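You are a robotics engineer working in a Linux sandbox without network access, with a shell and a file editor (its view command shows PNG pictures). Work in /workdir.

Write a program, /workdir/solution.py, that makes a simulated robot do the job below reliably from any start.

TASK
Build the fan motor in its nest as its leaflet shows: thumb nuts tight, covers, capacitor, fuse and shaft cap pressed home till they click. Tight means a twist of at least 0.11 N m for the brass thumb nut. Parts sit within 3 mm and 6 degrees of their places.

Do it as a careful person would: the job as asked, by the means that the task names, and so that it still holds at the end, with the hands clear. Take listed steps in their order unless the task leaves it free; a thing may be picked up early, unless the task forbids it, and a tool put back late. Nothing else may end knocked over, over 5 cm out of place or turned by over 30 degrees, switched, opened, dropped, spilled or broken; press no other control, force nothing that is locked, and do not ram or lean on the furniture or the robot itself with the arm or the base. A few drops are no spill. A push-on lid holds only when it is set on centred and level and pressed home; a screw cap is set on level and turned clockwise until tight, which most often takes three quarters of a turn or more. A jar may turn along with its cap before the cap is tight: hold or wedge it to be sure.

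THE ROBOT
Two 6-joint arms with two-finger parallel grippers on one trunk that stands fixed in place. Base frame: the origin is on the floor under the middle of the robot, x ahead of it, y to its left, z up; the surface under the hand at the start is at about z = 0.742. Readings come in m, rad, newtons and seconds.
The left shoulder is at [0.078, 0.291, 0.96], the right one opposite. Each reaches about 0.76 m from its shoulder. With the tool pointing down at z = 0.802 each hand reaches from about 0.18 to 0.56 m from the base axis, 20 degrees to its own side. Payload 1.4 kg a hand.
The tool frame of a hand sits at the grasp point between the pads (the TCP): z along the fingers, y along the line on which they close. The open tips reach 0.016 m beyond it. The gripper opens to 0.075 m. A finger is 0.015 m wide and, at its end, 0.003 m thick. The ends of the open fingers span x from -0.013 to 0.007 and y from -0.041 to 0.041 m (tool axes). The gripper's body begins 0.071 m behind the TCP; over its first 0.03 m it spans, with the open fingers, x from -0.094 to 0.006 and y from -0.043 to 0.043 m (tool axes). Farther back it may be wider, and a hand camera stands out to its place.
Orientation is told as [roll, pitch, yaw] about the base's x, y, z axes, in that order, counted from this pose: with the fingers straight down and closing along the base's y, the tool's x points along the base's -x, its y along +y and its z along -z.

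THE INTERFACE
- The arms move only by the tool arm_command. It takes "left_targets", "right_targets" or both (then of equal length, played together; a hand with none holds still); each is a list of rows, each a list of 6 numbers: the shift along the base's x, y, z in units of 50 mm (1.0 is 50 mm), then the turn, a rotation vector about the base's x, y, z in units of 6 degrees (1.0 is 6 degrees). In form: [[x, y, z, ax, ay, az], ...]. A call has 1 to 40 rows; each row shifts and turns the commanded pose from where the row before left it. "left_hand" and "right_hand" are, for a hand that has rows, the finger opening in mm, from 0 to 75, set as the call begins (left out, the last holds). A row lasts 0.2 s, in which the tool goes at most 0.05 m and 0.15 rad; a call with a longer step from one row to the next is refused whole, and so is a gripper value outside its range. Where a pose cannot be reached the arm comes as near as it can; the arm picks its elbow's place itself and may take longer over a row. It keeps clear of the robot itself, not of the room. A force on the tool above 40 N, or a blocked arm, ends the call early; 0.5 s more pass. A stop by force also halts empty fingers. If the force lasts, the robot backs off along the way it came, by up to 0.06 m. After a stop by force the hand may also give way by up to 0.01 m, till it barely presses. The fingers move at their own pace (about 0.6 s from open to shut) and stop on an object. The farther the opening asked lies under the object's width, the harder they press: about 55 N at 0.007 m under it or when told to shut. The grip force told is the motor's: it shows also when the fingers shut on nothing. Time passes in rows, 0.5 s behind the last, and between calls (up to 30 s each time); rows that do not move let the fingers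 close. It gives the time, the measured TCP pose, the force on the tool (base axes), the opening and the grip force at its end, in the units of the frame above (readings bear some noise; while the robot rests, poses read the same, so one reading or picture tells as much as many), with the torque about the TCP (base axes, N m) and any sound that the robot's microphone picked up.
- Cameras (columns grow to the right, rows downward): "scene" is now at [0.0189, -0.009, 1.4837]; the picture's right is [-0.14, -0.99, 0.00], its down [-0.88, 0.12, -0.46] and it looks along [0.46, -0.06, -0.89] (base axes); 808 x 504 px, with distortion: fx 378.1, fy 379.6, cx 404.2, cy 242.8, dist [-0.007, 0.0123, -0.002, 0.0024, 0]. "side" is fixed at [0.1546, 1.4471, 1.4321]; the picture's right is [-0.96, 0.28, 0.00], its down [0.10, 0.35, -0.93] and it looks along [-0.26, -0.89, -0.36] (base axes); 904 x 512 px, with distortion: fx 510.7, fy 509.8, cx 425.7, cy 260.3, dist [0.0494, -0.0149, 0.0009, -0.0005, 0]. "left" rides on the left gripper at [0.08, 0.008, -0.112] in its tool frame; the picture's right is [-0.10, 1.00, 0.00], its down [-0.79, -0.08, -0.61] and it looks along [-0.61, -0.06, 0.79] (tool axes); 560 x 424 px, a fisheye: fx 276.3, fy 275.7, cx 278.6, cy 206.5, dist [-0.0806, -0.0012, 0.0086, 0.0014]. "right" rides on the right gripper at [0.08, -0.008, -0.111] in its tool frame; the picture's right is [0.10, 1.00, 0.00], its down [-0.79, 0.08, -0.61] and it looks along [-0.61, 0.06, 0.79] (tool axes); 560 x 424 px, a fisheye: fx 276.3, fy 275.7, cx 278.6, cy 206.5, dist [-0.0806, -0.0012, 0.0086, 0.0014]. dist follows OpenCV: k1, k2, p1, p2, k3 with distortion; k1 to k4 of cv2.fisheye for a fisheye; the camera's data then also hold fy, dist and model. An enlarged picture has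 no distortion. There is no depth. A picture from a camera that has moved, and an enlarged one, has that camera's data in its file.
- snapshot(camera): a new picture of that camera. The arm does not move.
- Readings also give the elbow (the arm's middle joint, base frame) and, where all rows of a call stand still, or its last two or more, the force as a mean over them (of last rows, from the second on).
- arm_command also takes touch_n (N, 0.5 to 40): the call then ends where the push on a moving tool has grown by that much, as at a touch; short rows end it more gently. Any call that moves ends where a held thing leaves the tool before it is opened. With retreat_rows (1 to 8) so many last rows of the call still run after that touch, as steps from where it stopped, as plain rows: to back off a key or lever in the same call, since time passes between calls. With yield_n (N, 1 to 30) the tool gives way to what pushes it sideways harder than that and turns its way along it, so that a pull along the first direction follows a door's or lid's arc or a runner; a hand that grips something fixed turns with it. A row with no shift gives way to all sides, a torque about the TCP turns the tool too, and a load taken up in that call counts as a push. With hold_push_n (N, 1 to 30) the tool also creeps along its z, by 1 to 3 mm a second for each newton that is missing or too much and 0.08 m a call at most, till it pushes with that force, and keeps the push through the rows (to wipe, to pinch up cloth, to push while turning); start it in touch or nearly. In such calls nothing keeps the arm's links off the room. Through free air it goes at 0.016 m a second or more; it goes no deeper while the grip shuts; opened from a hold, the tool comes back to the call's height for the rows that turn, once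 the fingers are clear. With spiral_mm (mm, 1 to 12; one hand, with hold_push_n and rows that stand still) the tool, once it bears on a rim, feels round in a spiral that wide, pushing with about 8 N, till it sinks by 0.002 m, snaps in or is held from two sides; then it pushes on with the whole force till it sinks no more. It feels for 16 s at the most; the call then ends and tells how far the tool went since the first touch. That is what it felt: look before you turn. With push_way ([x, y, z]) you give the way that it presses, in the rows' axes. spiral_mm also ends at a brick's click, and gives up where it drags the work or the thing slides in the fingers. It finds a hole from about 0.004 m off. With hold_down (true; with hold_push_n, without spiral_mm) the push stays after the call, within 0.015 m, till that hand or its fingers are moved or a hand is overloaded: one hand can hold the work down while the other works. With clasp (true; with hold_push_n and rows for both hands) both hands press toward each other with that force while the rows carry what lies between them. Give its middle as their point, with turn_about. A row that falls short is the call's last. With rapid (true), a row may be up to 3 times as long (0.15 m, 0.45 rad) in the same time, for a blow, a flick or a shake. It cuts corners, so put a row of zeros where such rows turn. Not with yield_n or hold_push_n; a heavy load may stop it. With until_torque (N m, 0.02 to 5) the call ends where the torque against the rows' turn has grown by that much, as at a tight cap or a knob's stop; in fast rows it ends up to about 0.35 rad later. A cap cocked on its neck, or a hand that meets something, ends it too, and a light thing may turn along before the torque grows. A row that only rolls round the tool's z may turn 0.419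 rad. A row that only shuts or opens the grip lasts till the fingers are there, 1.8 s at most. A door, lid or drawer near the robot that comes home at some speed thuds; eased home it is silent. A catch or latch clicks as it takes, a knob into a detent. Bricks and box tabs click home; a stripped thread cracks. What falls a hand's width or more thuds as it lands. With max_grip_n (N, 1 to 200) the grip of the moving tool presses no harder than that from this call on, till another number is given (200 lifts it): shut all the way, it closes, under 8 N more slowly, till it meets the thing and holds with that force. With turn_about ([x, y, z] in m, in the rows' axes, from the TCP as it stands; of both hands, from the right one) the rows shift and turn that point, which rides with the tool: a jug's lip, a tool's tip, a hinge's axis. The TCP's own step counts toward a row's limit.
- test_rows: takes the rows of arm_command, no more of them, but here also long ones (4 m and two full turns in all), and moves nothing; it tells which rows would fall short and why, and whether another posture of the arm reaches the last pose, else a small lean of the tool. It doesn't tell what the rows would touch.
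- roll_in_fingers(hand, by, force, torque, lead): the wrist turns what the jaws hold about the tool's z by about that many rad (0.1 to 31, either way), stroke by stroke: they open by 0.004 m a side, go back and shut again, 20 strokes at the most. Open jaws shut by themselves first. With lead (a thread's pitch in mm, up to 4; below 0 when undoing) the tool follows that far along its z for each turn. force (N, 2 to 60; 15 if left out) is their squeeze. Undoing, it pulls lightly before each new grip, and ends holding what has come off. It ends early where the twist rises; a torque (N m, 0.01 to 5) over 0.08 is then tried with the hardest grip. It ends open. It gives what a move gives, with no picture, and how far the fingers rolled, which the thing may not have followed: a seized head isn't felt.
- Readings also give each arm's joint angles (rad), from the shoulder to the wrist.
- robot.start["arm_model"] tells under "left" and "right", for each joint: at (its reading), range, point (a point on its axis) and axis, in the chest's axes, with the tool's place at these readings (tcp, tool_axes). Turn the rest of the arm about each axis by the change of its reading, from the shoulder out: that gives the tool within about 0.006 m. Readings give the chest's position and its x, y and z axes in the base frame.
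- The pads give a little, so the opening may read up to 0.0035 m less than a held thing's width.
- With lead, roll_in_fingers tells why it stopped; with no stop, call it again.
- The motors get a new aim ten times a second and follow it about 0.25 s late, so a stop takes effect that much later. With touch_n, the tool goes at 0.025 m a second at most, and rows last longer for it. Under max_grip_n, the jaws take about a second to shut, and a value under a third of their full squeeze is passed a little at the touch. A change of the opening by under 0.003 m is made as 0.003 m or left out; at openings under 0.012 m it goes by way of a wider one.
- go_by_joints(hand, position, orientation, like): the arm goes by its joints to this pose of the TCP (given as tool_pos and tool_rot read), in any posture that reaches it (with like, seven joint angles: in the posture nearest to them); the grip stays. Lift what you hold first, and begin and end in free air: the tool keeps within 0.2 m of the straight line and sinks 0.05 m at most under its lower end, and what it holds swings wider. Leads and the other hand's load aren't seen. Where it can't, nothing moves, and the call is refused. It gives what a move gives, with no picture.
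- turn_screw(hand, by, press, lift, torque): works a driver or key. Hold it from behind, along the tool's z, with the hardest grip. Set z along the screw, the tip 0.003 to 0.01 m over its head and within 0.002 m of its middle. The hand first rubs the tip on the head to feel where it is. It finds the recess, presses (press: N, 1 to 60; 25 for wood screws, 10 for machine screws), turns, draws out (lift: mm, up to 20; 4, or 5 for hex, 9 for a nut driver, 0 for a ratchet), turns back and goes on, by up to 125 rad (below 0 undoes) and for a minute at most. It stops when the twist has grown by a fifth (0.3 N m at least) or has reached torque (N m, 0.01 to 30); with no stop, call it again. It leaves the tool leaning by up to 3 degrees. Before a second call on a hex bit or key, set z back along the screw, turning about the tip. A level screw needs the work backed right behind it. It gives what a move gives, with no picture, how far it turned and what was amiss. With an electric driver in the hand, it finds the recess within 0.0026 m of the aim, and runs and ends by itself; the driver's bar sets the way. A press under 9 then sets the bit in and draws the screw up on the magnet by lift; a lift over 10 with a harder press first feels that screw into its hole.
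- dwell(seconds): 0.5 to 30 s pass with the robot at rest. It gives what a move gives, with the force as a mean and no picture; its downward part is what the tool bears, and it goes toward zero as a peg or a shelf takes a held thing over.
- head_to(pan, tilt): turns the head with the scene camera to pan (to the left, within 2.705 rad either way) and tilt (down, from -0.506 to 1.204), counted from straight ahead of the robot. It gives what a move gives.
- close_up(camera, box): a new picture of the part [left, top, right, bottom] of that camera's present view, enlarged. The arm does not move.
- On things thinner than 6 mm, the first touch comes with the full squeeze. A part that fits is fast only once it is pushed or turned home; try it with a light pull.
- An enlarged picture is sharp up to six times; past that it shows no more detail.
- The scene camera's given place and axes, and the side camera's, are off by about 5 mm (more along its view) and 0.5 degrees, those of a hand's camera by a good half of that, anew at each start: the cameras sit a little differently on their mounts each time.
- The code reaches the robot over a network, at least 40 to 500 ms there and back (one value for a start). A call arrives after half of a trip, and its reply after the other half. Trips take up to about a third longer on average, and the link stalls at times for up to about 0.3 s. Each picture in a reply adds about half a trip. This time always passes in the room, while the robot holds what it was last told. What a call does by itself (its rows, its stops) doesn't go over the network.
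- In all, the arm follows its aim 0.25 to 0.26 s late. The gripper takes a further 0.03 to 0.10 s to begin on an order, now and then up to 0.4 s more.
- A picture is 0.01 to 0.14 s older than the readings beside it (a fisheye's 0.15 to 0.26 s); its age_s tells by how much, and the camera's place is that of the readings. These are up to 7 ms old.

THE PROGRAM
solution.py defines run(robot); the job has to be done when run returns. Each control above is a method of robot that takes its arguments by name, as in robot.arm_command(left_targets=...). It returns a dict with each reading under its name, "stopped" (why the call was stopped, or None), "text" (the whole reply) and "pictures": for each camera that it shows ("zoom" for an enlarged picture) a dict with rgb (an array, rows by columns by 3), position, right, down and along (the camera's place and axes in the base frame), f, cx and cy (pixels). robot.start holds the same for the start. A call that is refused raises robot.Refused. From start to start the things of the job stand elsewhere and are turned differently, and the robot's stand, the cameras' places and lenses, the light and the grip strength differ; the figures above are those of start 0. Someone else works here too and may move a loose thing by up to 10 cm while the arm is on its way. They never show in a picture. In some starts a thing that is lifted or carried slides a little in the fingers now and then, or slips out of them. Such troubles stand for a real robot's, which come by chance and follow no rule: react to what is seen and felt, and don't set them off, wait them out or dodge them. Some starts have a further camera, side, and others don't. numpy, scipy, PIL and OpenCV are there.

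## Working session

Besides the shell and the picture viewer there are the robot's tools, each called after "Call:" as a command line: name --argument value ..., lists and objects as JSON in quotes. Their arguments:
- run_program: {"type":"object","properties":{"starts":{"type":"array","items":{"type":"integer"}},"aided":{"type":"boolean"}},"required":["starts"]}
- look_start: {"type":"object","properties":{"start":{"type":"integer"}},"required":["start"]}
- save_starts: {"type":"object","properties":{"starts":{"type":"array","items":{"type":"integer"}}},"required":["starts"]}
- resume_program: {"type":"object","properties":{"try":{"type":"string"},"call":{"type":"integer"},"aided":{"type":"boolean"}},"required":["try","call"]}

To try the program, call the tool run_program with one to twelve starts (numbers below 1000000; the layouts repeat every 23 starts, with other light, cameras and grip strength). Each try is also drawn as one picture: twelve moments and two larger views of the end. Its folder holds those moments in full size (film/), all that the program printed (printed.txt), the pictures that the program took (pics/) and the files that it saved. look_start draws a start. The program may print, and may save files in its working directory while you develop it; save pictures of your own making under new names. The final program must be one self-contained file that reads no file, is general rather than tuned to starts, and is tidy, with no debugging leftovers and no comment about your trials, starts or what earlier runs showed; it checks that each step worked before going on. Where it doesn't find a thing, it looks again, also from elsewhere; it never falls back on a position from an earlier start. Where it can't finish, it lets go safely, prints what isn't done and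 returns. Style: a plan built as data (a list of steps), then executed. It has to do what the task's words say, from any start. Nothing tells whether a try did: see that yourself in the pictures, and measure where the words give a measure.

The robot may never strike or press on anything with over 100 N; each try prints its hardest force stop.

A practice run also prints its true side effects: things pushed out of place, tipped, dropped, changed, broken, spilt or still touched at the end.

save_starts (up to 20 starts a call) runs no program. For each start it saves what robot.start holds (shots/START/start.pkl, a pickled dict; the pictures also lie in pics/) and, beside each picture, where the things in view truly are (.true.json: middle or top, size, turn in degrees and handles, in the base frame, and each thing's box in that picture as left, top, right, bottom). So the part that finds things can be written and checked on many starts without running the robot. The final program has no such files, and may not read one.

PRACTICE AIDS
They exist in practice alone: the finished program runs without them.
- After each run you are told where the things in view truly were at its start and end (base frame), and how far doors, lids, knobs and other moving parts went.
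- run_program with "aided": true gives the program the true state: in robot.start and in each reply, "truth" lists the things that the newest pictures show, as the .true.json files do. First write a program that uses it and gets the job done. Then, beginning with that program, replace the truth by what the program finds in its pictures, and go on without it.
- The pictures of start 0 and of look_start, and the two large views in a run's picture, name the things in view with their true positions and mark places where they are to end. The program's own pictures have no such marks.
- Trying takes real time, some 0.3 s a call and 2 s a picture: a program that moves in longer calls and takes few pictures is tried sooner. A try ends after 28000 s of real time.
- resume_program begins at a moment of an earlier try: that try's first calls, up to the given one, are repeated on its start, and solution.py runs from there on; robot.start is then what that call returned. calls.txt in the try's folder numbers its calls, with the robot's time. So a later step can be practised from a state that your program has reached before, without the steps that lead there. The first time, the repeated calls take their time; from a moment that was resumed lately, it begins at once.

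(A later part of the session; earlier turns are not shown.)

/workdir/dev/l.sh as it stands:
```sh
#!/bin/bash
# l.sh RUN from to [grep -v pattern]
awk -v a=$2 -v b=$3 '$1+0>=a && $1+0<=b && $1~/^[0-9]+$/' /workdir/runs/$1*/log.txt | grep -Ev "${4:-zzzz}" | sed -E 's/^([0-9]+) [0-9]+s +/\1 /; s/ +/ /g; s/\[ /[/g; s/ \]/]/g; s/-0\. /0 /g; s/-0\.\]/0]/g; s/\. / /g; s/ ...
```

```bash
cd /workdir; bash dev/l.sh 043_start157 24 98 | cut -c1-220 | head -130; wc -l src/*.py
```

```text
24 see nest ok sup 0.87 n483 d [4.3 12.6 15.3] [1.3 -3.9 -5.3] 
26 r travel.settle 27 tcp [410.4 144.9 802.3] F [-0.7 0.3 -0.1] w50.0 g0 
27 see nest ok sup 0.80 n443 d [-0.4 0.4 0.4] [0.1 1 -0.5] 
29 r travel.settle 32 tcp [532.8 9.3 811] F [0 -0.4 -0.5] w50.0 g0 
30 see nest ok sup 0.86 n438 d [2.1 -1.6 0.9] [0.3 -0.7 0.1] 
30 offsets right [-42.7 6.5 14 52.4 36.2 -96.5] trim [-0.1 -10.6 1.9 -0.5 0.4 2.1]
30 ==== STEP 3 set the fuse in
30 PLAN fuse None
30 PLAN fuse None
30 PLAN fuse left pitch 50>50 final True cost 4.8 open 38 goal at [-180.3 -112.1 7] tilt [47.6 -31.8] yaw -46.4
31 r travel.park 29 tcp [119.5 -503.7 999.1] F [0.2 -1.3 0.6] w50.0 g0 
34 l travel.settle 43 tcp [692.6 167.5 817.9] F [0.4 -0.2 -1.1] w38.1 g0 
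35 see fuse ok sup 0.70 n182 d [1.7 -2.7 3.7] [-0.3 -0.5 1.7] at [110.6 118.2 7] tilt [56.7 8] yaw -8.6
35 marks 0.3>2.0 
36 l approach.settle 17 tcp [694.6 164.6 831] F [-1.8 0.5 0.6] w38.1 g0 
37 see fuse ok sup 0.67 n166 d [-0.2 0.3 -0.1] [0.1 0.2 0] at [110.7 118.4 7] tilt [56.7 8] yaw -34.4
37 marks 2.0>4.6 
38 l approach.settle 16 tcp [696.3 164.7 828.3] F [1.8 -0.3 -1.1] w38.1 g0 
39 see fuse ok sup 0.60 n166 d [2.2 -0.2 0] [0 -0.2 0.1] at [111.1 118.6 7] tilt [56.7 8] yaw -20.3
39 marks 4.6>6.0 
40 l approach.settle 16 tcp [693.4 165.5 820.4] F [0.7 0 0.3] w38.1 g0 
41 l take.glide 16 tcp [715.5 150 777.6] F [-0.1 -0.3 0.5] w38.1 g0 
42 l home_in.nudge 2 tcp [717.4 150.7 773.8] F [2.8 -1.3 0] w38.1 g0 
43 l take.glide 5 tcp [719.4 151.6 765.4] F [-1.9 0.9 1.1] w38.1 g0 
44 l home_in.nudge 2 tcp [719.4 149.7 765.3] F [1.4 0.3 0.7] w38.1 g0 
45 l home_in.nudge 2 tcp [719.9 151 765.3] F [-3.7 1.1 2.4] w38.1 g0 
46 l home_in.nudge 2 tcp [719.3 149.2 765] F [-0.5 0.1 2.7] w38.1 g0 
47 l take.grip 7 tcp [719.8 149.6 765.4] F [0.7 0.9 4.2] w0.8 g0 
48 l take.let_go 2 tcp [720.5 150.2 765.9] F [-2.3 0.3 1.5] w0.5 g0 
49 l let_go.grip 2 tcp [720.8 149.7 769.1] F [-0.5 -1.3 -0.9] w9.2 g0 
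50 l withdraw.glide 10 tcp [720.2 150 802.3] F [-0.5 0.2 -0.6] w9.2 g0 
50 PRINT Trouble: the fingers did not close on the fuse
51 l clear_hands.park 29 tcp [114.7 521.9 994.3] F [0.4 1 -0.2] w9.2 g0 
55 SURVEY lost []
55 PLAN fuse None
55 PLAN fuse None
55 PLAN fuse None
55 PLAN fuse None
55 PLAN fuse left pitch 53>53 final True cost 13.0 open 42 goal at [-108.2 -194.9 7] tilt [5.1 57.1] yaw 57.6
58 l travel.settle 46 tcp [737.8 188.3 829.8] F [0.7 0.9 0.6] w42.1 g0 
59 see fuse ok sup 0.63 n148 d [1.2 -2.8 2.4] [-0.2 -0.5 3.7] at [127.2 176.8 7] tilt [56.6 8.7] yaw 14.9
59 marks 0.3>2.7 
60 l take.glide 17 tcp [756.4 170.1 782.8] F [-2 0.3 0.4] w42.1 g0 
61 l home_in.nudge 2 tcp [761.3 169.5 787] F [0.7 0.2 -0.5] w42.1 g0 
62 l home_in.nudge 2 tcp [758.6 172.3 780.1] F [-3.3 -0.4 0.5] w42.1 g0 
63 l home_in.nudge 2 tcp [758.4 171.1 781.7] F [-3.5 0.7 0.3] w42.1 g0 
64 l take.glide 6 tcp [765.5 175.3 776.3] F [-4.5 0.7 1.3] w42.1 g0 
65 l home_in.nudge 2 tcp [767.6 175.3 776.7] F [-2.5 0.5 1.7] w42.1 g0 
66 l home_in.nudge 2 tcp [768 175 776] F [-6.4 2 3.9] w42.1 g0 
67 l withdraw.glide 10 tcp [754.7 162.1 801.9] F [2.8 -0.6 -0.9] w42.1 g0 
67 PRINT Trouble: the fingers do not get down to the fuse
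68 l clear_hands.park 32 tcp [112.2 517.3 996.4] F [-0.3 -1.3 -1.3] w42.1 g0 
72 SURVEY lost []
72 PLAN fuse None
72 PLAN fuse None
72 PLAN fuse None
72 PLAN fuse None
72 PLAN fuse left pitch 48>48 final True cost 13.7 open 40 goal at [-125.9 -116.9 7] tilt [-8.7 56.6] yaw 104.9
75 l travel.settle 46 tcp [732 191.9 828.5] F [-0.6 -0.1 -0.4] w39.2 g0 
76 see fuse ok sup 0.56 n155 d [1.6 -2.2 1.4] [-0.2 -0.4 0] at [127.7 176.6 7] tilt [56.6 8.8] yaw 13.6
76 marks 2.7>6.0 
77 l approach.settle 16 tcp [731.2 189.2 825.8] F [0.9 -0.5 -0.5] w39.2 g0 
78 see fuse ok sup 0.59 n155 d [1.2 -0.5 -0.7] [0 0 0.2] at [128.1 176.8 7] tilt [56.6 8.9] yaw 14.7
78 marks 6.0>6.0 
79 l approach.settle 16 tcp [731.4 188.7 826.4] F [-1.1 -0.4 -1.2] w39.2 g0 
80 see fuse ok sup 0.57 n155 d [0.7 -1.1 -0.4] [0 0 0] at [128.3 176.8 7] tilt [56.6 8.9] yaw 13.3
80 marks 6.0>6.0 
81 l approach.settle 16 tcp [731.5 187.8 828.5] F [0.3 0.5 0] w39.2 g0 
82 l take.glide 16 tcp [752.3 171.3 787.3] F [-3 1.1 0.9] w39.2 g0 
83 l home_in.nudge 2 tcp [753.4 170.6 784.2] F [-2.9 -1 1.6] w39.2 g0 
84 l home_in.nudge 2 tcp [753.4 169.1 784.4] F [1.4 0 -0.3] w39.2 g0 
85 l home_in.nudge 2 tcp [751.2 171.2 780.9] F [-1.3 0.7 0.5] w39.2 g0 
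86 l take.glide 5 tcp [762 176.9 776.3] F [-3.3 1 1] w39.2 g0 
87 l home_in.nudge 2 tcp [763 174.6 775.5] F [-1.8 0.1 0.7] w39.2 g0 
88 l home_in.nudge 2 tcp [763.4 175.2 775.7] F [-3.6 1 2.3] w39.2 g0 
89 l home_in.nudge 2 tcp [763.2 175.2 775.5] F [-4.4 1.6 3.3] w39.2 g0 
90 l take.grip 7 tcp [764.2 175 774.9] F [-2.3 0.1 2.5] w0.8 g1 
91 l take.let_go 2 tcp [765 174.6 774.9] F [3.6 0 0.2] w0.8 g1 
92 l let_go.grip 2 tcp [762.9 175.2 772.4] F [-0.1 -1.3 -0.1] w9.7 g0 
93 l withdraw.glide 10 tcp [742.6 164.5 797.8] F [2.1 -0.1 0.2] w9.7 g0 
93 PRINT Trouble: the fingers did not close on the fuse
94 l clear_hands.park 32 tcp [111.2 512.5 994.9] F [-0.3 -0.6 -1.1] w9.7 g0 
98 SURVEY lost []
98 ==== STEP 5 set the capacitor in
98 PLAN capacitor left pitch 26>26 final False cost 22.8 open 52 goal at [-82.4 -140.4 9] tilt [14.4 -55.5] yaw 8.1
   111 src/00_head.py
   154 src/10_solids.py
   175 src/20_models.py
   241 src/30_vision.py
   192 src/35_survey.py
    57 src/40_belief.py
   122 src/45_arm.py
   186 src/50_hand.py
   309 src/55_bench.py
   325 src/60_planner.py
    93 src/65_travel.py
   175 src/70_skills.py
   190 src/72_fitting.py
    95 src/75_screw.py
   194 src/90_plan.py
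  2619 total
```

```bash
cd /workdir; cat src/00_head.py src/40_belief.py src/45_arm.py src/50_hand.py
```

```text
"""Builds the fan motor in its nest, step by step as the leaflet shows.

Every thing is a small set of solids whose edges are fitted to enlarged pictures. The head camera
maps the table, the hand cameras guide each grasp and each fit, and every fit also corrects a model
of the arm's own errors. Parts are set by position, pressed by force, and checked by eye.
"""
import contextlib
import functools
import itertools
from dataclasses import dataclass

import cv2
import numpy as np
from scipy.spatial import ConvexHull, cKDTree
from scipy.spatial.transform import Rotation

MM = 1e-3
DEG = np.pi / 180
UP = np.array([0.0, 0.0, 1.0])
DOWN = np.diag([-1.0, 1, -1])
TABLE_Z = 0.742


class Trouble(Exception):
    """A step did not work out."""


@contextlib.contextmanager
def tolerated():
    """Reports a trouble and goes on."""
    try:
        yield
    except Trouble as trouble:
        print("Trouble:", trouble)


# ---------------------------------------------------------------- poses

def unit(v):
    return v / np.maximum(np.linalg.norm(v, axis=-1, keepdims=True), 1e-12)


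def pose(place=(0, 0, 0), turn=None):
    out = np.eye(4)
    out[:3, 3] = place
    if turn is not None:
        out[:3, :3] = turn
    return out


def spin(axis, angle):
    """Rotation matrices about a coordinate axis; the angle may be an array."""
    c, s = np.cos(angle), np.sin(angle)
    i, j = (axis + 1) % 3, (axis + 2) % 3
    out = np.zeros(np.shape(angle) + (3, 3))
    out[..., axis, axis] = 1
    out[..., i, i], out[..., i, j], out[..., j, i], out[..., j, j] = c, -s, s, c
    return out


def turn_of(vector):
    return cv2.Rodrigues(np.asarray(vector, float))[0]


def vector_of(turn):
    return Rotation.from_matrix(turn[..., :3, :3]).as_rotvec()


def inverse(T):
    return np.linalg.inv(T)


def carry(T, points):
    return points @ T[:3, :3].T + T[:3, 3]


def motion(twist, about):
    """The rigid motion that turns by twist[3:] about a point and shifts it by twist[:3]."""
    turn = turn_of(twist[3:])
    return pose(about - turn @ about + twist[:3], turn)


def twist_of(T, about):
    return np.r_[carry(T, about) - about, vector_of(T)]


def moved(T, shift):
    return pose(shift) @ T


def angle_between(a, b):
    return np.arccos(np.clip(unit(a) @ unit(b), -1, 1))


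def turn_onto(a, b):
    """The least rotation that takes direction a to direction b."""
    return turn_of(unit(np.cross(a, b)) * angle_between(a, b))


def heading(direction):
    return np.arctan2(direction[1], direction[0])


def wrap(angle, period=2 * np.pi):
    return (angle + period / 2) % period - period / 2


def spread(shift, turn):
    """A diagonal covariance of a twist from its deviations in mm and degrees."""
    return np.diag(np.r_[np.broadcast_to(shift, 3) * MM, np.broadcast_to(turn, 3) * DEG] ** 2)



# ---------------------------------------------------------------- what is known, and how well

class Belief:
    """One Gaussian over named values: poses (which vary by a twist) and plain vectors."""

    def __init__(self):
        self.values, self.slots, self.cov = {}, {}, np.zeros((0, 0))

    def __getitem__(self, name):
        return self.values[name]

    def set(self, name, value, cov):
        if name not in self.slots:
            self.slots[name] = len(self.cov) + np.arange(len(cov))
            self.cov = np.pad(self.cov, (0, len(cov)))
        slot = self.slots[name]
        self.cov[slot] = self.cov[:, slot] = 0
        self.cov[np.ix_(slot, slot)] = cov
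        self.values[name] = value

    def loosen(self, name, cov):
        self.cov[np.ix_(self.slots[name], self.slots[name])] += cov

    def fade(self, name, keep, size):
        """Lets a vector drift anew about zero, by up to `size`, keeping a share of what it was."""
        slot = self.slots[name]
        self.values[name] = self.values[name] * keep
        self.cov[slot] *= keep[:, None]
        self.cov[:, slot] *= keep
        self.loosen(name, np.diag(size ** 2 * (1 - keep ** 2)))

    @staticmethod
    def nudged(value, step):
        return value + step if value.ndim == 1 else motion(step, value[:3, 3]) @ value

    def rates(self, names, measure):
        """How the vector that `measure` gives changes with the named values."""
        base = measure()
        rates = np.zeros((len(base), len(self.cov)))
        for name in names:
            value, slot = self.values[name], self.slots[name]
            for k, step in zip(slot, np.eye(len(slot)) * 1e-5):
                self.values[name] = self.nudged(value, step)
                rates[:, k] = (measure() - base) / 1e-5
            self.values[name] = value
        return rates

    def absorb(self, rates, prior, mean, gain):
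        """Takes in a measurement whose information is `gain` and that drew a quantity to `mean`."""
        link = self.cov @ rates.T
        step = link @ np.linalg.solve(prior, mean)
        self.cov -= link @ gain @ np.linalg.solve(np.eye(len(prior)) + prior @ gain, link.T)
        self.cov = (self.cov + self.cov.T) / 2
        for name, slot in self.slots.items():
            self.values[name] = self.nudged(self.values[name], step[slot])


# ---------------------------------------------------------------- an arm

FULL_GRIP, LIGHT_GRIP = 200, 9      # N


class Arm:
    """An arm's joints, from the base to the wrist's roll, and its commands."""

    LINKS = [(2, (0.02, 0, 0)), (1, (0, 0, 0.264)), (1, (0.245, 0, 0.06)), (1, (0.074, 0, 0)),
             (2, (0, 0, 0)), (0, (0.1662, 0, -0.044))]
    TOOL = spin(1, np.pi / 2)
    LOW = np.array([-1.9, -0.7, -1.17, -1.53, -1.53, -2.05])
    HIGH = np.array([1.9, 2.0, 1.47, 1.53, 1.53, 2.05])
    STRAIGHT = -np.arctan2(0.245, 0.06)
    STRETCH = np.array([0, -0.49, 1, -0.51, 0, 0])      # bends the elbow and leaves the tool's direction and height
    STIFFNESS = np.array([80, 80, 80, 10, 10, 10.0])

    def __init__(self, robot, side):
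        self.robot, self.side = robot, side
        self.sign = 1 if side == "left" else -1
        self.base = np.array([0.06, 0.3 * self.sign, 0.9604])
        self.rest = np.array([1.35 * self.sign, -0.03, 0.21, 1.39, 0, 0])
        self.sounds, self.most_grip = "", FULL_GRIP
        self.read(robot.start)
        self.aim, self.sent = self.q, self.reading

    def read(self, reply):
        turn = Rotation.from_euler("xyz", reply[self.side + "_tool_rot"]).as_matrix() @ DOWN
        self.reading = pose(reply[self.side + "_tool_pos"], turn)
        self.q = self.solve(self.reading)
        self.wrench = np.r_[reply[self.side + "_ft_force"], reply[self.side + "_torque"]]
        self.width, self.squeeze = reply[self.side + "_gripper_width"], reply[self.side + "_grasp_force"]
        self.sounds += "".join(line for line in reply.get("text", "").splitlines() if line.startswith("heard"))
        self.reply = reply

    def chain(self, q):
        """The places and axes of the joints, the TCP's place last, and the tool's pose."""
        turn, places, axes = np.eye(3), [np.broadcast_to(self.base, q.shape[:-1] + (3,))], []
        for k, (axis, link) in enumerate(self.LINKS):
            turn = turn @ spin(axis, q[..., k])
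            axes.append(turn[..., axis])
            places.append(places[-1] + turn @ link)
        tool = np.broadcast_to(np.eye(4), q.shape[:-1] + (4, 4)).copy()
        tool[..., :3, :3], tool[..., :3, 3] = turn @ self.TOOL, places[-1]
        return np.stack(places, -2), np.stack(axes, -2), tool

    def tool(self, q):
        return self.chain(q)[2]

    def solve(self, tool, least_bend=0.0):
        """The joints for tool poses; out of reach, the elbow comes out as straight as it may be."""
        turn = tool[..., :3, :3] @ self.TOOL.T
        wrist = tool[..., :3, 3] - turn @ self.LINKS[5][1] - self.base
        yaw = np.arctan2(wrist[..., 1], wrist[..., 0])
        turn = spin(2, -yaw) @ turn
        pitch = np.arctan2(-turn[..., 2, 0], turn[..., 0, 0])
        out = np.hypot(wrist[..., 0], wrist[..., 1]) - 0.02 - 0.074 * np.cos(pitch)
        up = wrist[..., 2] + 0.074 * np.sin(pitch)
        upper, fore = 0.264, np.hypot(0.245, 0.06)
        bend = np.arccos(np.clip((out ** 2 + up ** 2 - upper ** 2 - fore ** 2) / (2 * upper * fore), -1, 1))
        bend = np.maximum(bend, least_bend)
        shoulder = np.arctan2(out, up) - np.arctan2(fore * np.sin(bend), upper + fore * np.cos(bend))
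        elbow = bend + self.STRAIGHT
        return np.stack([yaw, shoulder, elbow, pitch - shoulder - elbow, np.arcsin(np.clip(turn[..., 1, 0], -1, 1)),
                         np.arctan2(-turn[..., 1, 2], turn[..., 1, 1])], -1)

    def slack(self, q):
        """How far the joints are from their nearest limit."""
        return np.minimum(q - self.LOW, self.HIGH - q).min(-1)

    def jacobian(self, q, point=(0, 0, 0)):
        places, axes, tool = self.chain(q)
        return np.c_[np.cross(axes, carry(tool, np.array(point)) - places[:-1]), axes].T

    def forcing(self, q, force, point, torque=(0, 0, 0)):
        """What to add to the joints' aim so that a point of the tool pushes with a force."""
        return self.jacobian(q, point).T @ np.r_[force, torque] / self.STIFFNESS

    def rows(self, aims):
        """Rows of arm_command through these joint aims, with more put in where a step is too long."""
        rows = []
        for aim in aims:
            for count in itertools.count(1):
                poses = np.r_[[self.sent], self.tool(np.linspace(self.aim, aim, count + 1)[1:])]
                shifts = np.diff(poses[:, :3, 3], axis=0)
                turns = vector_of(poses[1:, :3, :3] @ poses[:-1, :3, :3].transpose(0, 2, 1))
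                if np.linalg.norm(shifts, axis=1).max() < 0.047 and np.linalg.norm(turns, axis=1).max() < 0.145:
                    break
            rows += np.c_[shifts / 0.05, turns / (6 * DEG)].tolist()
            self.aim, self.sent = aim, poses[-1]
        return rows

    def follow(self, path, opening=None, most_grip=FULL_GRIP):
        """Runs through joint places, a row each at least; returns why it was stopped, if it was."""
        path = path + np.outer(np.maximum(self.LOW[2] + 0.04 - np.array(path)[:, 2], 0), self.STRETCH)
        rows = self.rows(np.clip(path, self.LOW - [0, 0.3, 0, 0, 0, 0], self.HIGH))
        options = {}
        if opening is not None:
            options[self.side + "_hand"] = float(np.clip(opening / MM, 0, 75))
            if most_grip != self.most_grip:
                options["max_grip_n"] = self.most_grip = most_grip
        for k in range(0, len(rows), 40):
            try:
                self.read(self.robot.arm_command(**{self.side + "_targets": rows[k:k + 40]}, **options))
            except self.robot.Refused as refusal:
                self.aim, self.sent = self.q, self.reading
                self.anchor()
                raise Trouble(f"a move was refused: {refusal}") from refusal
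            if stopped := self.reply["stopped"]:
                self.aim, self.sent = self.q, self.reading
                self.anchor()
                return stopped
        return None

    def anchor(self):
        """Commands the aim anew as a whole pose, so that no error of the rows' sum builds up."""
        turn = Rotation.from_matrix(self.sent[:3, :3] @ DOWN).as_euler("xyz")
        with contextlib.suppress(self.robot.Refused):
            self.read(self.robot.go_by_joints(hand=self.side, position=self.sent[:3, 3].tolist(), orientation=turn.tolist(),
                                              like=self.reply[self.side + "_joint angles"]))


# ---------------------------------------------------------------- a hand: an arm with its errors and its camera

def way_out(tool):
    """The direction in which open fingers come off what lies between them: up, and sideways too if the hand is rolled."""
    closing = tool[:3, 1]
    return unit(UP - closing * closing[2]) if abs(closing[2]) > 0.2 else UP


class Hand(Arm):
    """Moves and looks in the table's true frame, by what is believed of the arm's errors."""

    DRAG = np.array([4, 10, 9.5, 6.5, 6.3, 7]) * 1e-3
    SHAKE = np.array([1.5, 1.5, -1.3, -1.3, 1.1, 1.1, -0.9, -0.9, 0.7, 0.7, -0.5, -0.5, 0, 0, 0])
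    PLAY = np.array([2, 2.5, 2.5, 2, 1.2, 1]) * 1e-3
    WANDER = np.array([3, 6, 8, 6, 4, 4]) * 1e-3
    CENTRE = np.array([0.5, 0, TABLE_Z])

    def __init__(self, robot, side, belief):
        super().__init__(robot, side)
        self.belief = belief
        first = robot.start["pictures"][side]
        self.lens = {key: first[key] for key in ("f", "cx", "cy", "dist")}
        self.offsets, self.wander, self.play, self.mount = ((side, n) for n in ("offsets", "wander", "play", "mount"))
        self.errors = ["stand", self.offsets, self.wander, self.play, self.mount]
        belief.set(self.offsets, np.zeros(6), np.diag(np.array([0.025, 0.025, 0.04, 0.06, 0.04, 0.05]) ** 2))
        belief.set(self.wander, np.zeros(6), np.diag(self.WANDER ** 2))
        belief.set(self.play, np.zeros(6), np.diag(self.PLAY ** 2))
        belief.set(self.mount, inverse(self.reading) @ camera_of(first), spread(3, 0.4))
        self.trim, self.burden = np.zeros(6), None
        self.calibrated = False

    def error(self):
        return self.belief[self.offsets] + self.belief[self.wander] + self.belief[self.play]

    def true(self, q=None):
        """The tool's true pose at these joint readings, or now."""
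        return motion(self.belief["stand"], self.CENTRE) @ self.tool((self.q if q is None else q) + self.error())

    def joints(self, tools):
        """The joint readings at which the tool truly has these poses."""
        error = self.error()
        least_bend = self.LOW[2] + error[2] - self.STRAIGHT
        return self.solve(inverse(motion(self.belief["stand"], self.CENTRE)) @ tools, max(least_bend, 0.1)) - error

    def reaches(self, tools, margin=0.06):
        q = self.joints(tools)
        return (self.slack(q) > margin) & (q[..., 2] + self.error()[2] > self.LOW[2])

    def camera(self):
        return self.true() @ self.belief[self.mount]

    def picture(self, points, margin):
        """An enlarged view of some points and of a margin (m) round them."""
        local = carry(inverse(self.camera()), points)
        angle = np.minimum(np.arctan2(np.linalg.norm(local[:, :2], axis=1), local[:, 2]), 1.2)
        radius = self.lens["f"] * angle * (1 + self.lens["dist"][0] * angle ** 2)
        pixels = np.array([self.lens["cx"], self.lens["cy"]]) + unit(local[:, :2]) * radius[:, None]
        pixels = np.clip(pixels, (70, 10), (490, 330))
        half = np.ptp(pixels, axis=0).max() / 2 + self.lens["f"] * margin / np.linalg.norm(local, axis=1).min()
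        half = np.clip(half, 45, 165)
        middle = np.clip((pixels.min(0) + pixels.max(0)) / 2, half, (560 - half, 424 - half))
        box = np.r_[middle - half, middle + half].tolist()
        return View(self.robot.close_up(camera=self.side, box=box)["pictures"]["zoom"], self.camera(), spread((0, 0, 2), 0.7))

    def carrying(self, q):
        return self.forcing(q, UP * self.burden[0], self.burden[1]) if self.burden else 0

    def gearing(self, q):
        """How the trim acts on the joints. Its third part stretches the arm, by the same length at any bend of the elbow."""
        rates = np.eye(6)
        rates[:, 2] = self.STRETCH / max(np.sin((q[2] - self.STRAIGHT) / 2), 0.1)
        return rates

    def bias(self, q):
        """What the aim must differ from the joints for the arm to carry itself and its load."""
        return self.gearing(q) @ self.trim + self.carrying(q)

    def pressed(self):
        """Whether something pushes the tool aside or holds it up."""
        return np.linalg.norm(self.wrench[:2]) > 5 or self.wrench[2] > 2.5

    def drag(self, q):
        """How far each joint trails its aim, by a friction that grows with the weight of the hand and its load."""
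        return self.DRAG + 0.07 * np.abs(self.forcing(q, UP * 7, (-0.044, 0, -0.09)) + self.carrying(q))

    def swing(self, q):
        """A change of aim that just takes every joint through its friction."""
        return (self.drag(q) + 2e-3) * [1, 1, -1, 1, 1, 1]

    def leading(self, path):
        """Aims for a path that run ahead of it by each joint's friction."""
        aims, drag = [], self.drag(self.q)
        lead = self.aim - self.bias(self.q) - self.q
        for before, q in zip([self.q, *path], path):
            lead = np.clip(np.clip(lead, -drag, drag) + 12 * (q - before), -drag, drag)
            aims.append(q + self.bias(q) + lead)
        return aims

    def send(self, aims, opening=None, most_grip=FULL_GRIP):
        """Runs through joint aims, and lets the belief forget what the move has changed."""
        before, span = self.q, np.ptp(np.r_[[self.q], aims], axis=0)
        stopped = self.follow(aims, opening, most_grip)
        travel = np.maximum(np.abs(self.q - before), span - 2.6 * self.DRAG)
        for name, size, keep in ((self.play, self.PLAY, np.exp(-travel / 0.008)),
                                 (self.wander, self.WANDER, np.full(6, np.exp(-np.linalg.norm(self.q - before) / 1.5)))):
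            self.belief.fade(name, keep, size)
        return stopped

    def feel(self, aims):
        """Runs through joint aims in which nothing but a light touch is meant."""
        if "force" in (stopped := self.send(aims) or ""):
            raise Trouble(stopped)

    def move(self, path, opening=None):
        return self.send([q + self.bias(q) for q in path], opening)

    def line(self, goal, step, start=None):
        """Joint places along a straight way of the tool."""
        start = self.true() if start is None else start
        twist = twist_of(goal @ inverse(start), start[:3, 3])
        count = int(max(np.linalg.norm(twist[:3]) / step, np.linalg.norm(twist[3:]) / 0.1)) + 1
        return self.joints(np.array([motion(twist * (k + 1) / count, start[:3, 3]) @ start for k in range(count)]))

    def settle(self, path, opening=None, shake=SHAKE):
        """Runs a path in free air and ends with fading shakes, which take the joints through their friction."""
        swing = self.swing(path[-1])
        if stopped := self.move([*path, *(path[-1] + np.outer(shake, swing))], opening):
            raise Trouble(stopped)
        if not self.pressed():
            miss = path[-1] - self.q
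            share = np.clip(np.abs(miss / swing).max() / 2, 0.3, 0.8)
            self.trim = np.clip(self.trim + share * np.linalg.solve(self.gearing(self.q), miss), -0.016, 0.016)

    def glide(self, *tools):
        """Goes slowly and straight from pose to pose."""
        aims = self.leading(np.vstack([self.line(end, 4 * MM, start) for start, end in zip([None, *tools], tools)]))
        self.feel([*aims, aims[-1]])

    def rise(self, height):
        self.glide(moved(self.true(), UP * height))

    def withdraw(self, *distances):
        """Draws the fingers off what lies between them, with a halt at each distance."""
        start = self.true()
        for distance in distances:
            self.glide(moved(start, way_out(start) * distance))

    def rub(self, tool, point, force, radius, lead=()):
        """Touches down at a pose and bears on it, shaking and circling ever less, so that a held part feels about."""
        share, swing = np.linspace(0, 1, len(self.SHAKE)), self.swing(self.q)
        circle = spin(2, 16 * share + self.reply["time_s"])[:, :, 0] * radius * np.interp(share, (0, 0.2, 0.85), (0, 1, 0))[:, None]
        path = self.joints(np.array([moved(tool, shift) for shift in circle]))
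        self.feel([*self.leading(lead), *(q + self.bias(q) + self.forcing(q, -UP * force * min(1, 4 * part), point) + shake * swing
                                          for q, part, shake in zip(path, share, self.SHAKE))])

    def push(self, tool, point, forces):
        """Aims at a pose and pushes a point of the tool straight down on top of that, a row for each force."""
        q = self.joints(tool)
        return self.move([q + self.forcing(q, -UP * force, point) for force in forces])

    def home_in(self, point, place, within):
        """Nudges a point of the tool toward a place, till it is within some mm of it along each axis."""
        for _ in range(3):
            miss = place - carry(self.true(), point)
            if np.linalg.norm(miss / within) < MM or np.linalg.norm(self.wrench[:3]) > 5:
                break
            self.nudge(point, miss)

    def nudge(self, point, shift):
        """Shifts a point of the tool a little by shoulder and wrist alone, while friction holds the rest."""
        joints = [1, 3, 4]
        rates = self.jacobian(self.q + self.error(), point)[:3, joints]
        step = np.zeros(6)
        step[joints] = np.linalg.solve(rates.T @ rates + 0.03 ** 2 * np.eye(3), rates.T @ shift)
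        way, drag = np.sign(step), self.drag(self.q)
        slack = np.clip(0.9 * drag - (self.aim - self.bias(self.q) - self.q) * way, 0, 2.2 * drag)
        aim = self.aim + (way * slack + step) * (np.abs(step) > 1e-3)
        self.feel([(self.aim + aim) / 2, aim])

    def grip(self, opening, most=FULL_GRIP):
        self.send([self.aim] * (2 if most == FULL_GRIP else 7), opening, most)

    def clicked(self):
        return "snap" in self.sounds or "click" in self.sounds
```

```bash
cd /workdir; cat src/55_bench.py src/65_travel.py
```

```text
# ---------------------------------------------------------------- the bench: where things are

@dataclass(eq=False)
class Thing:
    name: str
    kind: Kind
    holder: object = None
    lost: bool = True
    built: bool = False
    clicked: bool = False
    hidden: bool = False        # whether only a hand's camera has found it
    sure: float = 0.0           # how sure it is which end is its top
    strain: object = None       # how the fingers squash it
    fitting: object = None      # how it was set in
    home: object = None         # where it was first taken from
    missed: tuple = ()          # tool poses at which it could not be gripped


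class Bench:
    """The nest, the things round it and the hands. The nest, as first seen, fixes the frame."""

    ON_TABLE = spread((3, 3, 0.3), (0.4, 0.4, 3))
    LEANING = spread(3, 4)
    IN_HAND = spread((1.5, 0.4, 1.5), (1, 3, 1))
    SWINGS = np.radians([0, 6, -6, 12, -12, 20, -20, 30, -30, 42, -42, 55, -55, 70, -70, 90, -90])

    def __init__(self, robot, names):
        self.robot, self.belief = robot, Belief()
        self.belief.set("stand", np.zeros(6), spread((7, 7, 1), (0.1, 0.1, 0.8)))
        self.hands = [Hand(robot, side, self.belief) for side in ("left", "right")]
        self.nest, self.stand = Thing("nest", NEST, built=True), Thing("stand", KINDS["stand"])
        self.things = [self.nest, *(Thing(name, KINDS[name]) for name in names), self.stand]
        self.placed = [self.nest]
        self.frame = robot.start["pictures"]["scene"]["rgb"].shape[1::-1]
        self.leaflet = self.clutter = self.free = self.unseen = self.view = None
        self.doubts, self.shunned = [], []

    def pose(self, thing):
        return thing.holder.true() @ self.belief[thing] if thing.holder else self.belief[thing]

    def put(self, thing, T, cov, holder=None):
        self.belief.set(thing, T, cov)
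        thing.holder, thing.lost, thing.strain = holder, False, np.eye(4)

    def present(self, but=()):
        return [thing for thing in self.things if not thing.lost and thing not in but]

    def loose(self, but=()):
        return [thing for thing in self.present([*but, self.stand]) if not thing.built]

    def nearest_loose(self, name):
        return min((thing for thing in self.present() if thing.name == name and not thing.built), default=None,
                   key=lambda thing: np.linalg.norm((self.pose(thing) - self.pose(self.nest))[:3, 3]))

    def reach(self, places):
        """How far places are, over the table, from the nearer arm's base."""
        return np.min([np.linalg.norm((places - hand.base)[..., :2], axis=-1) for hand in self.hands], 0)

    def last_built(self, name):
        return [thing for thing in self.placed if thing.built and thing.name == name][-1]

    def perched(self, thing):
        """Whether a thing is known to sit on the work, where the head camera does not look for it."""
        return not thing.lost and carry(self.pose(thing), thing.kind.corners)[:, 2].min() > TABLE_Z + 8 * MM

    def bodies(self, things):
        return [(thing.kind.solids, self.pose(thing) @ thing.strain) for thing in things]

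    # ------------------------------------------------------------ looking from the head

    def overview(self):
        """The table as the head camera sees it, stitched from four enlarged pictures."""
        boxes = [np.array([u, v, u + 1 / 3, v + 1 / 3]) * (self.frame * 2) for u in (0.17, 0.497) for v in (0.2, 0.525)]
        picture, whites = stitch([self.robot.close_up(camera="scene", box=box.tolist())["pictures"]["zoom"] for box in boxes])
        return Survey(View(picture, camera_of(picture)), whites)

    def survey(self):
        """Finds the nest if it is not known yet, and every loose thing anew."""
        survey = self.overview()
        if self.nest.lost:
            found = survey.find([NEST], [], survey.seen)
            if not found:
                raise Trouble("the nest is not in sight")
            T = found[0].pose
            self.put(self.nest, NEST.resting(T[:3, 3], heading(T[:3, 0]), STANDING), spread(0.01, 0.001))
            self.leaflet = survey.leaflet(found[0].pose)
        for thing in self.present():
            thing.lost = not (thing.built or thing.holder or thing.hidden or self.perched(thing) or survey.allows(
                thing.kind, self.pose(thing), [*self.bodies(self.present([thing])), *self.fixed()]))
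        for thorough in (False, True):
            self.search(survey, thorough, doubts=self.doubts)
        self.chart(survey)

    def fixed(self):
        return [([LEAFLET], self.leaflet), ([SHELF], np.eye(4))]

    def search(self, survey, thorough, in_front=(), doubts=()):
        """Looks for the lost things on the table round the nest; gives those that were found."""
        area, found = np.linalg.norm(survey.cells - self.pose(self.nest)[:3, 3], axis=-1) < 0.45, []
        area &= survey.blur(survey.table, 0.02) > 0.05
        lost = [thing for thing in self.things if thing.lost]
        others = [*self.bodies(self.present()), *self.fixed(), *in_front]
        known = [Sighting(thing.kind, self.pose(thing), 1) for thing in self.present() if not thing.holder]
        for one in survey.find([thing.kind for thing in lost], others, area, known, doubts, thorough):
            found.append(next(thing for thing in lost if thing.lost and thing.kind is one.kind))
            self.put(found[-1], one.pose, self.ON_TABLE)
            found[-1].sure = 0.3
        return found

    def chart(self, survey):
        """Notes the free mat, and as clutter whatever else stands on it."""
        view, table = survey.view, survey.table
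        known = cv2.dilate(survey.flatten(view.silhouette(self.bodies(self.present()))), np.ones((11, 11))) > 0
        hidden = cv2.dilate(survey.flatten(view.silhouette(self.fixed())), np.ones((11, 11))) > 0
        plain = np.maximum(survey.mat, survey.likeness(survey.flat, WOOD))
        clutter = (survey.blur(plain, 2 * MM) < 0.25) & table & survey.seen & ~known & ~hidden
        clutter &= np.linalg.norm(survey.cells - self.pose(self.nest)[:3, 3], axis=-1) < 0.55
        cells = survey.cells[::3, ::3][clutter[::3, ::3]]
        heights = np.clip(survey.blur(clutter, 12 * MM)[::3, ::3][clutter[::3, ::3]] * 0.1, 0.015, 0.055)
        self.clutter = np.vstack([cells + np.outer(heights * share, UP) for share in (0.5, 1)])
        room = cv2.distanceTransform(np.uint8(table & ~clutter & ~hidden & survey.seen), cv2.DIST_L2, 5) * survey.CELL
        self.unseen = survey.cells[::5, ::5][((known | hidden) & table | clutter)[::5, ::5]]
        even = cv2.erode(np.uint8(survey.bare | known), np.ones((15, 15))) > 0
        self.free = np.c_[survey.cells[::5, ::5][even[::5, ::5]], room[::5, ::5][even[::5, ::5]]]

    # ------------------------------------------------------------ looking from a hand

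    def group(self, thing):
        """The thing; the nest comes with the square parts that are built onto it."""
        return [one for one in self.present() if one.built and one.kind.turns] if thing is self.nest else [thing]

    def in_the_way(self, hand, view, thing):
        """The bodies that could hide a part of the thing."""
        def cone(one):
            ray = carry(self.pose(one), one.kind.middle) - view.eye
            return ray, np.arcsin(min(1, one.kind.radius / np.linalg.norm(ray)))

        ray, width = cone(thing)
        near = [one for one in self.present(self.group(thing)) if angle_between(cone(one)[0], ray) < cone(one)[1] + width]
        return self.bodies(near) + [(gripper(hand.width)[:3], hand.true())]

    def match(self, hand, view, thing):
        """Fits a thing to a hand's picture; also gives how its pose there hangs on the belief, and its spread."""
        view.camera, T = hand.camera(), self.pose(thing)
        about = carry(T, thing.kind.middle)
        rates = self.belief.rates([*hand.errors, thing], lambda: twist_of(
            view.camera @ inverse(hand.camera()) @ self.pose(thing) @ inverse(T), about))
        prior = rates @ self.belief.cov @ rates.T + spread(0.1, 0.1)
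        reach = 3 * np.sqrt(np.linalg.eigvalsh(prior[:3, :3])[-1])
        search = reach if reach * view.f / np.linalg.norm(about - view.eye) > 14 else 0
        return view.fit(self.bodies(self.group(thing)), self.in_the_way(hand, view, thing), about, prior, search), rates, prior

    def study(self, hand, view, thing, need=0.5):
        """Lets the belief learn from a hand's picture of a thing; gives the share of its edges that are there, if enough are."""
        fit, rates, prior = self.match(hand, view, thing)
        if fit.support < need:
            return 0.0
        ray = np.r_[fit.about - view.eye, 0, 0, 0] * 0.08 * MM / thing.kind.bulk.half.max()
        blur = np.eye(6) + fit.gain @ (spread(0.08, 0.1) + np.outer(ray, ray))
        gain = np.linalg.solve(blur, fit.gain)
        mean = twist_of(fit.motion, fit.about)
        mean = prior @ np.linalg.solve(np.eye(6) + gain @ prior, np.linalg.solve(blur, (np.linalg.inv(prior) + fit.gain) @ mean))
        self.belief.absorb(rates, prior, mean, gain)
        view.camera = hand.camera()
        return fit.support

    def look(self, hand, thing, doubt=None, margin=10 * MM, need=0.5):
        """Takes a picture of a thing and studies it; if it does not fit as expected, once more with `doubt` added to its pose."""
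        view = self.view = hand.picture(carry(self.pose(thing), thing.kind.corners), margin)
        seen = self.study(hand, view, thing)
        if not seen and doubt is not None:
            self.belief.loosen(thing, doubt)
            seen = self.study(hand, view, thing, need)
        return seen

    def choose(self, hand, thing, poses, cov, need=0.5):
        """Takes a picture of a thing that may have any of some poses, and studies it from the one that fits best."""
        view = self.view = hand.picture(np.vstack([carry(T, thing.kind.corners) for T in poses]), 10 * MM)
        supports = []
        for T in poses:
            self.put(thing, T, cov)
            supports.append(self.match(hand, view, thing)[0].support)
        self.put(thing, poses[np.argmax(supports)], cov)
        return self.study(hand, view, thing, need)

    def best_fit(self, hand, thing, poses, cov, reach):
        """The best fit of a thing to the last picture from any of some poses: its merit, its support and its pose."""
        view, others, fits = self.view, self.in_the_way(hand, self.view, thing), []
        edges = max(len(view.edges(self.bodies([thing]), others)[0]), 100)
        for T in poses:
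            fit = view.fit([(thing.kind.solids, T @ thing.strain)], others, carry(T, thing.kind.middle), cov, reach)
            fits.append((fit.support * min(1, fit.count / edges) ** 0.5, fit.support, fit.motion @ T))
        return max(fits, key=lambda fit: fit[0])

    def leaning(self, hand, thing, angles):
        """The merit and the pose of a thing's best fit to the last picture, if it may lean any way by about one of some angles."""
        T = self.pose(thing)
        leans = [UP * 0, *(way * angle * DEG for angle in angles for way in spin(2, np.arange(6) * np.pi / 3)[:, 0])]
        poses = [motion(np.r_[0, 0, 0, lean], carry(T, thing.kind.middle)) @ T for lean in leans]
        return self.best_fit(hand, thing, poses, spread((5, 5, 3), 5), 14 * MM)[::2]

    def on_table(self, hand, thing):
        """The support and the pose of a thing's best fit to the last picture, if it may rest on the table in any attitude."""
        view, kind, T = self.view, thing.kind, self.pose(thing)
        taken = np.vstack([self.cloud(self.nest)[:, :3], *(carry(self.pose(one), one.kind.bulk.middle) for one in self.present([thing]))])
        fits = view.resting_fits(kind, view.project(carry(T, kind.bulk.middle)), self.in_the_way(hand, view, thing), kind.attitudes, 22 * MM)
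        return max((fit for fit in fits if np.linalg.norm(carry(fit[1], kind.bulk.middle) - taken, axis=1).min() > 10 * MM),
                   key=lambda fit: fit[0], default=(0, T))

    def recognise(self, hand, thing):
        """Looks at a loose thing; tells whether it rests as was believed, and puts the belief right if not."""
        kind, perched = thing.kind, self.perched(thing)
        seen = self.look(hand, thing, self.ON_TABLE * 4, 22 * MM, 0.45)
        T, rivals = self.pose(thing), []
        if seen < 0.75 and not perched:
            support, rival = self.on_table(hand, thing)
            if not seen or kind.attitude(rival) != kind.attitude(T):
                rivals.append((support - 0.08, rival, self.ON_TABLE))
        if seen < 0.6 and kind.radius < 0.035:
            merit, rival = self.leaning(hand, thing, (12, 26) if perched else (11,))
            sunk = TABLE_Z - carry(rival, kind.corners)[:, 2].min()
            rivals.append((merit - 0.14, moved(rival, UP * sunk * (not perched)), self.LEANING))
        merit, rival, cov = max(rivals, key=lambda one: one[0], default=(0, T, None))
        as_believed = merit <= max(seen, 0.5)
        if not as_believed:
            self.put(thing, rival, cov)
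            thing.sure = thing.sure if cov is self.LEANING else 0.0
        elif not seen:
            self.doubts.append((kind, carry(T, kind.bulk.middle)))
            thing.hidden, thing.lost = False, True
            raise Trouble(f"the {thing.name} is not where it was")
        return self.read_marks(hand, thing) and as_believed

    def read_marks(self, hand, thing):
        """Tells whether the last picture agrees on which end of a thing is its top, and turns it over in the belief if not."""
        if not thing.kind.marks:
            return True
        T = self.pose(thing)
        shown, lead = self.view.right_way_round(thing.kind, T, self.in_the_way(hand, self.view, thing), thing.sure)
        thing.sure = min(lead, 6)
        if shown is not T:
            self.belief.set(thing, self.belief[thing] @ inverse(T) @ shown, self.IN_HAND if thing.holder else self.ON_TABLE)
        return shown is T

    def check_hold(self, hand, thing, points=()):
        """Sees how a thing sits in the fingers, also if it has swung or slid between them; some points are to be in the picture too."""
        kind, seen = thing.kind, 0.0
        if hand.width > min(kind.jaws) * MM / 2:
            self.view = hand.picture(np.vstack([carry(self.pose(thing), kind.corners), *points]), 10 * MM)
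            seen = self.study(hand, self.view, thing, 0.38)
            if seen < 0.65:
                tool, T = hand.true(), self.pose(thing)
                axes = np.kron(np.eye(2), tool[:3, :3])
                poses = [motion(np.r_[0, 0, 0, tool[:3, 1] * swing], carry(tool, PAD)) @ T for swing in self.SWINGS[:None if seen < 0.5 else 11]]
                poses += [moved(T, -UP * slide) for slide in np.arange(0.012, kind.height / 2, 0.012)]
                merit, support, rival = self.best_fit(hand, thing, poses, axes @ spread((4, 0.7, 4), (1, 5, 1)) @ axes.T, 12 * MM)
                far = seen and angle_between(rival[:3, 2], T[:3, 2]) > 15 * DEG
                if support > 0.6 and merit > max(seen + 0.16, 0.72 if far else 0.5):
                    self.belief.set(thing, inverse(tool) @ rival, self.IN_HAND * 4)
                    seen = self.study(hand, self.view, thing, 0.38)
        if not seen:
            raise Trouble(f"the {thing.name} is not in the fingers")

    def orient(self, hand):
        """Finds where the hand truly is, by the nest."""
        if not self.look(hand, self.nest):
            self.belief.loosen(hand.wander, np.diag((2 * hand.WANDER) ** 2))
            if not self.look(hand, self.nest):
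                raise Trouble("the hand's camera does not find the nest")

    def aim_camera(self, hand):
        """Finds how the camera sits on the hand, by the open fingers."""
        T = hand.true()
        view = hand.picture(carry(T, np.vstack([wire.corners for wire in OPEN_FINGERS])), 10 * MM)
        rates = self.belief.rates([hand.mount], lambda: twist_of(view.camera @ inverse(hand.camera()), T[:3, 3]))
        prior = rates @ self.belief.cov @ rates.T + spread(0.1, 0.05)
        fit = view.fit([(OPEN_FINGERS, T)], [], T[:3, 3], prior, 10 * MM)
        if fit.support > 0.7:
            self.belief.absorb(rates, prior, twist_of(fit.motion, T[:3, 3]), fit.gain)
        return fit.support > 0.7

    # ------------------------------------------------------------ room

    def cloud(self, thing):
        """Points on a thing, each with the distance that a hand must keep from it."""
        points = carry(self.pose(thing), thing.kind.skin)
        topples = thing.kind is KINDS["rotor"] and self.pose(thing)[2, 2] > 0.7
        return np.c_[points, np.full(len(points), 0 if thing.built else 14 * MM if topples else 2 * MM)]

    def obstacles(self, but=()):
        """Such points on everything that a hand must keep off."""
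        room = (carry(self.leaflet, LEAFLET_FACE), 6 * MM), (SHELF_EDGE, 10 * MM), (self.clutter, 3 * MM)
        return np.vstack([*(self.cloud(thing) for thing in self.present(but) if not thing.holder),
                          *(np.c_[points, np.full(len(points), keep)] for points, keep in room)])


def clearance(solids, T, obstacles, enough=0.03):
    """How far some solids at a pose are from the table and the obstacles, up to `enough`."""
    gap = enough
    for solid in solids:
        corners = carry(T, solid.corners)
        low, high = corners.min(0) - enough - 0.015, corners.max(0) + enough + 0.015
        near = obstacles[obstacles[:, 2] > low[2]]
        near = near[(near[:, 0] > low[0]) & (near[:, 0] < high[0]) & (near[:, 1] > low[1]) & (near[:, 1] < high[1])]
        gaps = solid.distance((near[:, :3] - T[:3, 3]) @ T[:3, :3]) - near[:, 3]
        gap = min(gap, corners[:, 2].min() - TABLE_Z, gaps.min(initial=enough))
    return gap


# ---------------------------------------------------------------- getting about

def route(bench, hand, goal, opening):
    """Joint places from here to the goal's that keep the hand and its load off everything."""
    solids = gripper(max(opening or 0, hand.width))
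    solids += [Hull(carry(bench.belief[thing], thing.kind.corners) / MM) for thing in bench.things if thing.holder is hand]
    obstacles = bench.obstacles()
    ends = [hand.true(), hand.true(goal)]
    room = 0.025 if hand.calibrated else 0.05
    gaps = [clearance(solids, T, obstacles, room) for T in ends]

    def by_way_of(height, back):
        vias = [moved(T, UP * max(height - T[2, 3], 0) + back * unit((hand.base - T[:3, 3]) * [1, 1, 0])) for T in ends]
        knots = [hand.q, *np.clip(hand.joints(np.array(vias)), hand.LOW + 0.05, hand.HIGH - 0.05), goal]
        return np.vstack([np.linspace(a, b, int(np.abs(b - a).max() / 0.01) + 2)[1:] for a, b in zip(knots, knots[1:])])

    def paced(path):
        """The path in steps that are short near its ends, and how far each lies from the ends."""
        tools = hand.true(np.r_[[hand.q], path])
        turns = np.linalg.norm(vector_of(tools[1:, :3, :3] @ tools[:-1, :3, :3].transpose(0, 2, 1)), axis=1)
        way = np.cumsum(np.maximum(np.linalg.norm(np.diff(tools[:, :3, 3], axis=0), axis=1), 0.3 * turns))
        pace = np.clip(0.008 + 0.4 * np.minimum(way, way[-1] - way), 0, 0.037)
        rows = np.cumsum(np.diff(way, prepend=0) / pace)
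        picks = np.searchsorted(rows, np.linspace(0, rows[-1], int(rows[-1]) + 2)[1:]).clip(0, len(path) - 1)
        return path[picks], np.c_[way, way[-1] - way][picks]

    lowest = min(T[2, 3] for T in ends)
    paths = [paced(by_way_of(lowest + rise, back)) for rise in np.arange(0, 0.25, 0.03) for back in (0, 0.04, 0.1)]
    best = np.inf, None
    for path, away in sorted(paths, key=lambda one: len(one[0])):
        harm = 0
        for T, need in zip(hand.true(path), np.minimum((gaps + 0.25 * away).min(1) - 2 * MM, room)):
            harm += max(0, need - clearance(solids, T, obstacles, room)) ** 2
            if harm > best[0]:
                break
        if harm < best[0]:
            best = harm, path
        if harm == 0:
            break
    return best[1]


def free_to_open(bench, hand, tool, opening):
    """Whether the fingers, at a pose, would touch nothing on their way to an opening."""
    swept = [finger for width in np.linspace(hand.width, opening, 5) for finger in gripper(width)[:2]]
    return abs(opening - hand.width) < 2 * MM or clearance(swept, tool, bench.obstacles(), 0.01) > 6 * MM


def travel(bench, hand, tool, opening=None):
    """Takes the hand through free air to a pose, with the other hand out of the way."""
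    if not hand.reaches(tool, -0.03):
        raise Trouble("a place is out of reach")
    for other in bench.hands:
        if other is not hand:
            park(bench, other)
    hand.anchor()
    if opening is not None and not free_to_open(bench, hand, hand.true(), opening):
        path = route(bench, hand, hand.joints(tool), None)
        hand.move(path[:next((k + 2 for k, T in enumerate(hand.true(path)) if free_to_open(bench, hand, T, opening)), None)])
    hand.settle(route(bench, hand, hand.joints(tool), opening), opening)


def park(bench, hand):
    if np.abs(hand.q - hand.rest).max() > 0.1:
        hand.move(route(bench, hand, hand.rest, None))


def vantage(bench, hand, point, distance, swivel, pitch):
    """A free tool pose from which the hand's camera looks at a point, as near as can be to the one described."""
    radial, mount = heading(point - hand.base), hand.belief[hand.mount]
    tries = np.array(list(itertools.product(np.arange(0, 0.2, 0.03), np.arange(-1.2, 1.3, 0.2), np.arange(-0.7, 1.5, 0.1))))
    tries = tries[np.argsort(np.abs(tries - [0, swivel, pitch]) @ [8, 1, 1])]
    turns = spin(2, radial + tries[:, 1]) @ spin(1, -tries[:, 2]) @ DOWN
    tools = np.tile(np.eye(4), (len(tries), 1, 1))
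    tools[:, :3, :3] = turns
    tools[:, :3, 3] = point - turns @ mount[:3, 3] - turns @ mount[:3, 2] * (distance + tries[:, :1])
    obstacles, room = bench.obstacles(), 0.025 if hand.calibrated else 0.055
    for tool in tools[hand.reaches(tools, 0.1)]:
        if clearance(gripper(0.05), tool, obstacles, room) >= room:
            return tool
    raise Trouble("the hand finds no place to look from")


def calibrate(bench, hand):
    """Learns the arm's errors from a few views of the nest."""
    hand.settle([hand.rest], 75 * MM)
    bench.aim_camera(hand)
    for view in ((0.32, 0, 0), (0.27, -0.9, 0.4), (0.27, 0.9, 0.2)):
        travel(bench, hand, vantage(bench, hand, bench.pose(bench.nest)[:3, 3], *view), 50 * MM)
        bench.orient(hand)
        hand.calibrated = True
```

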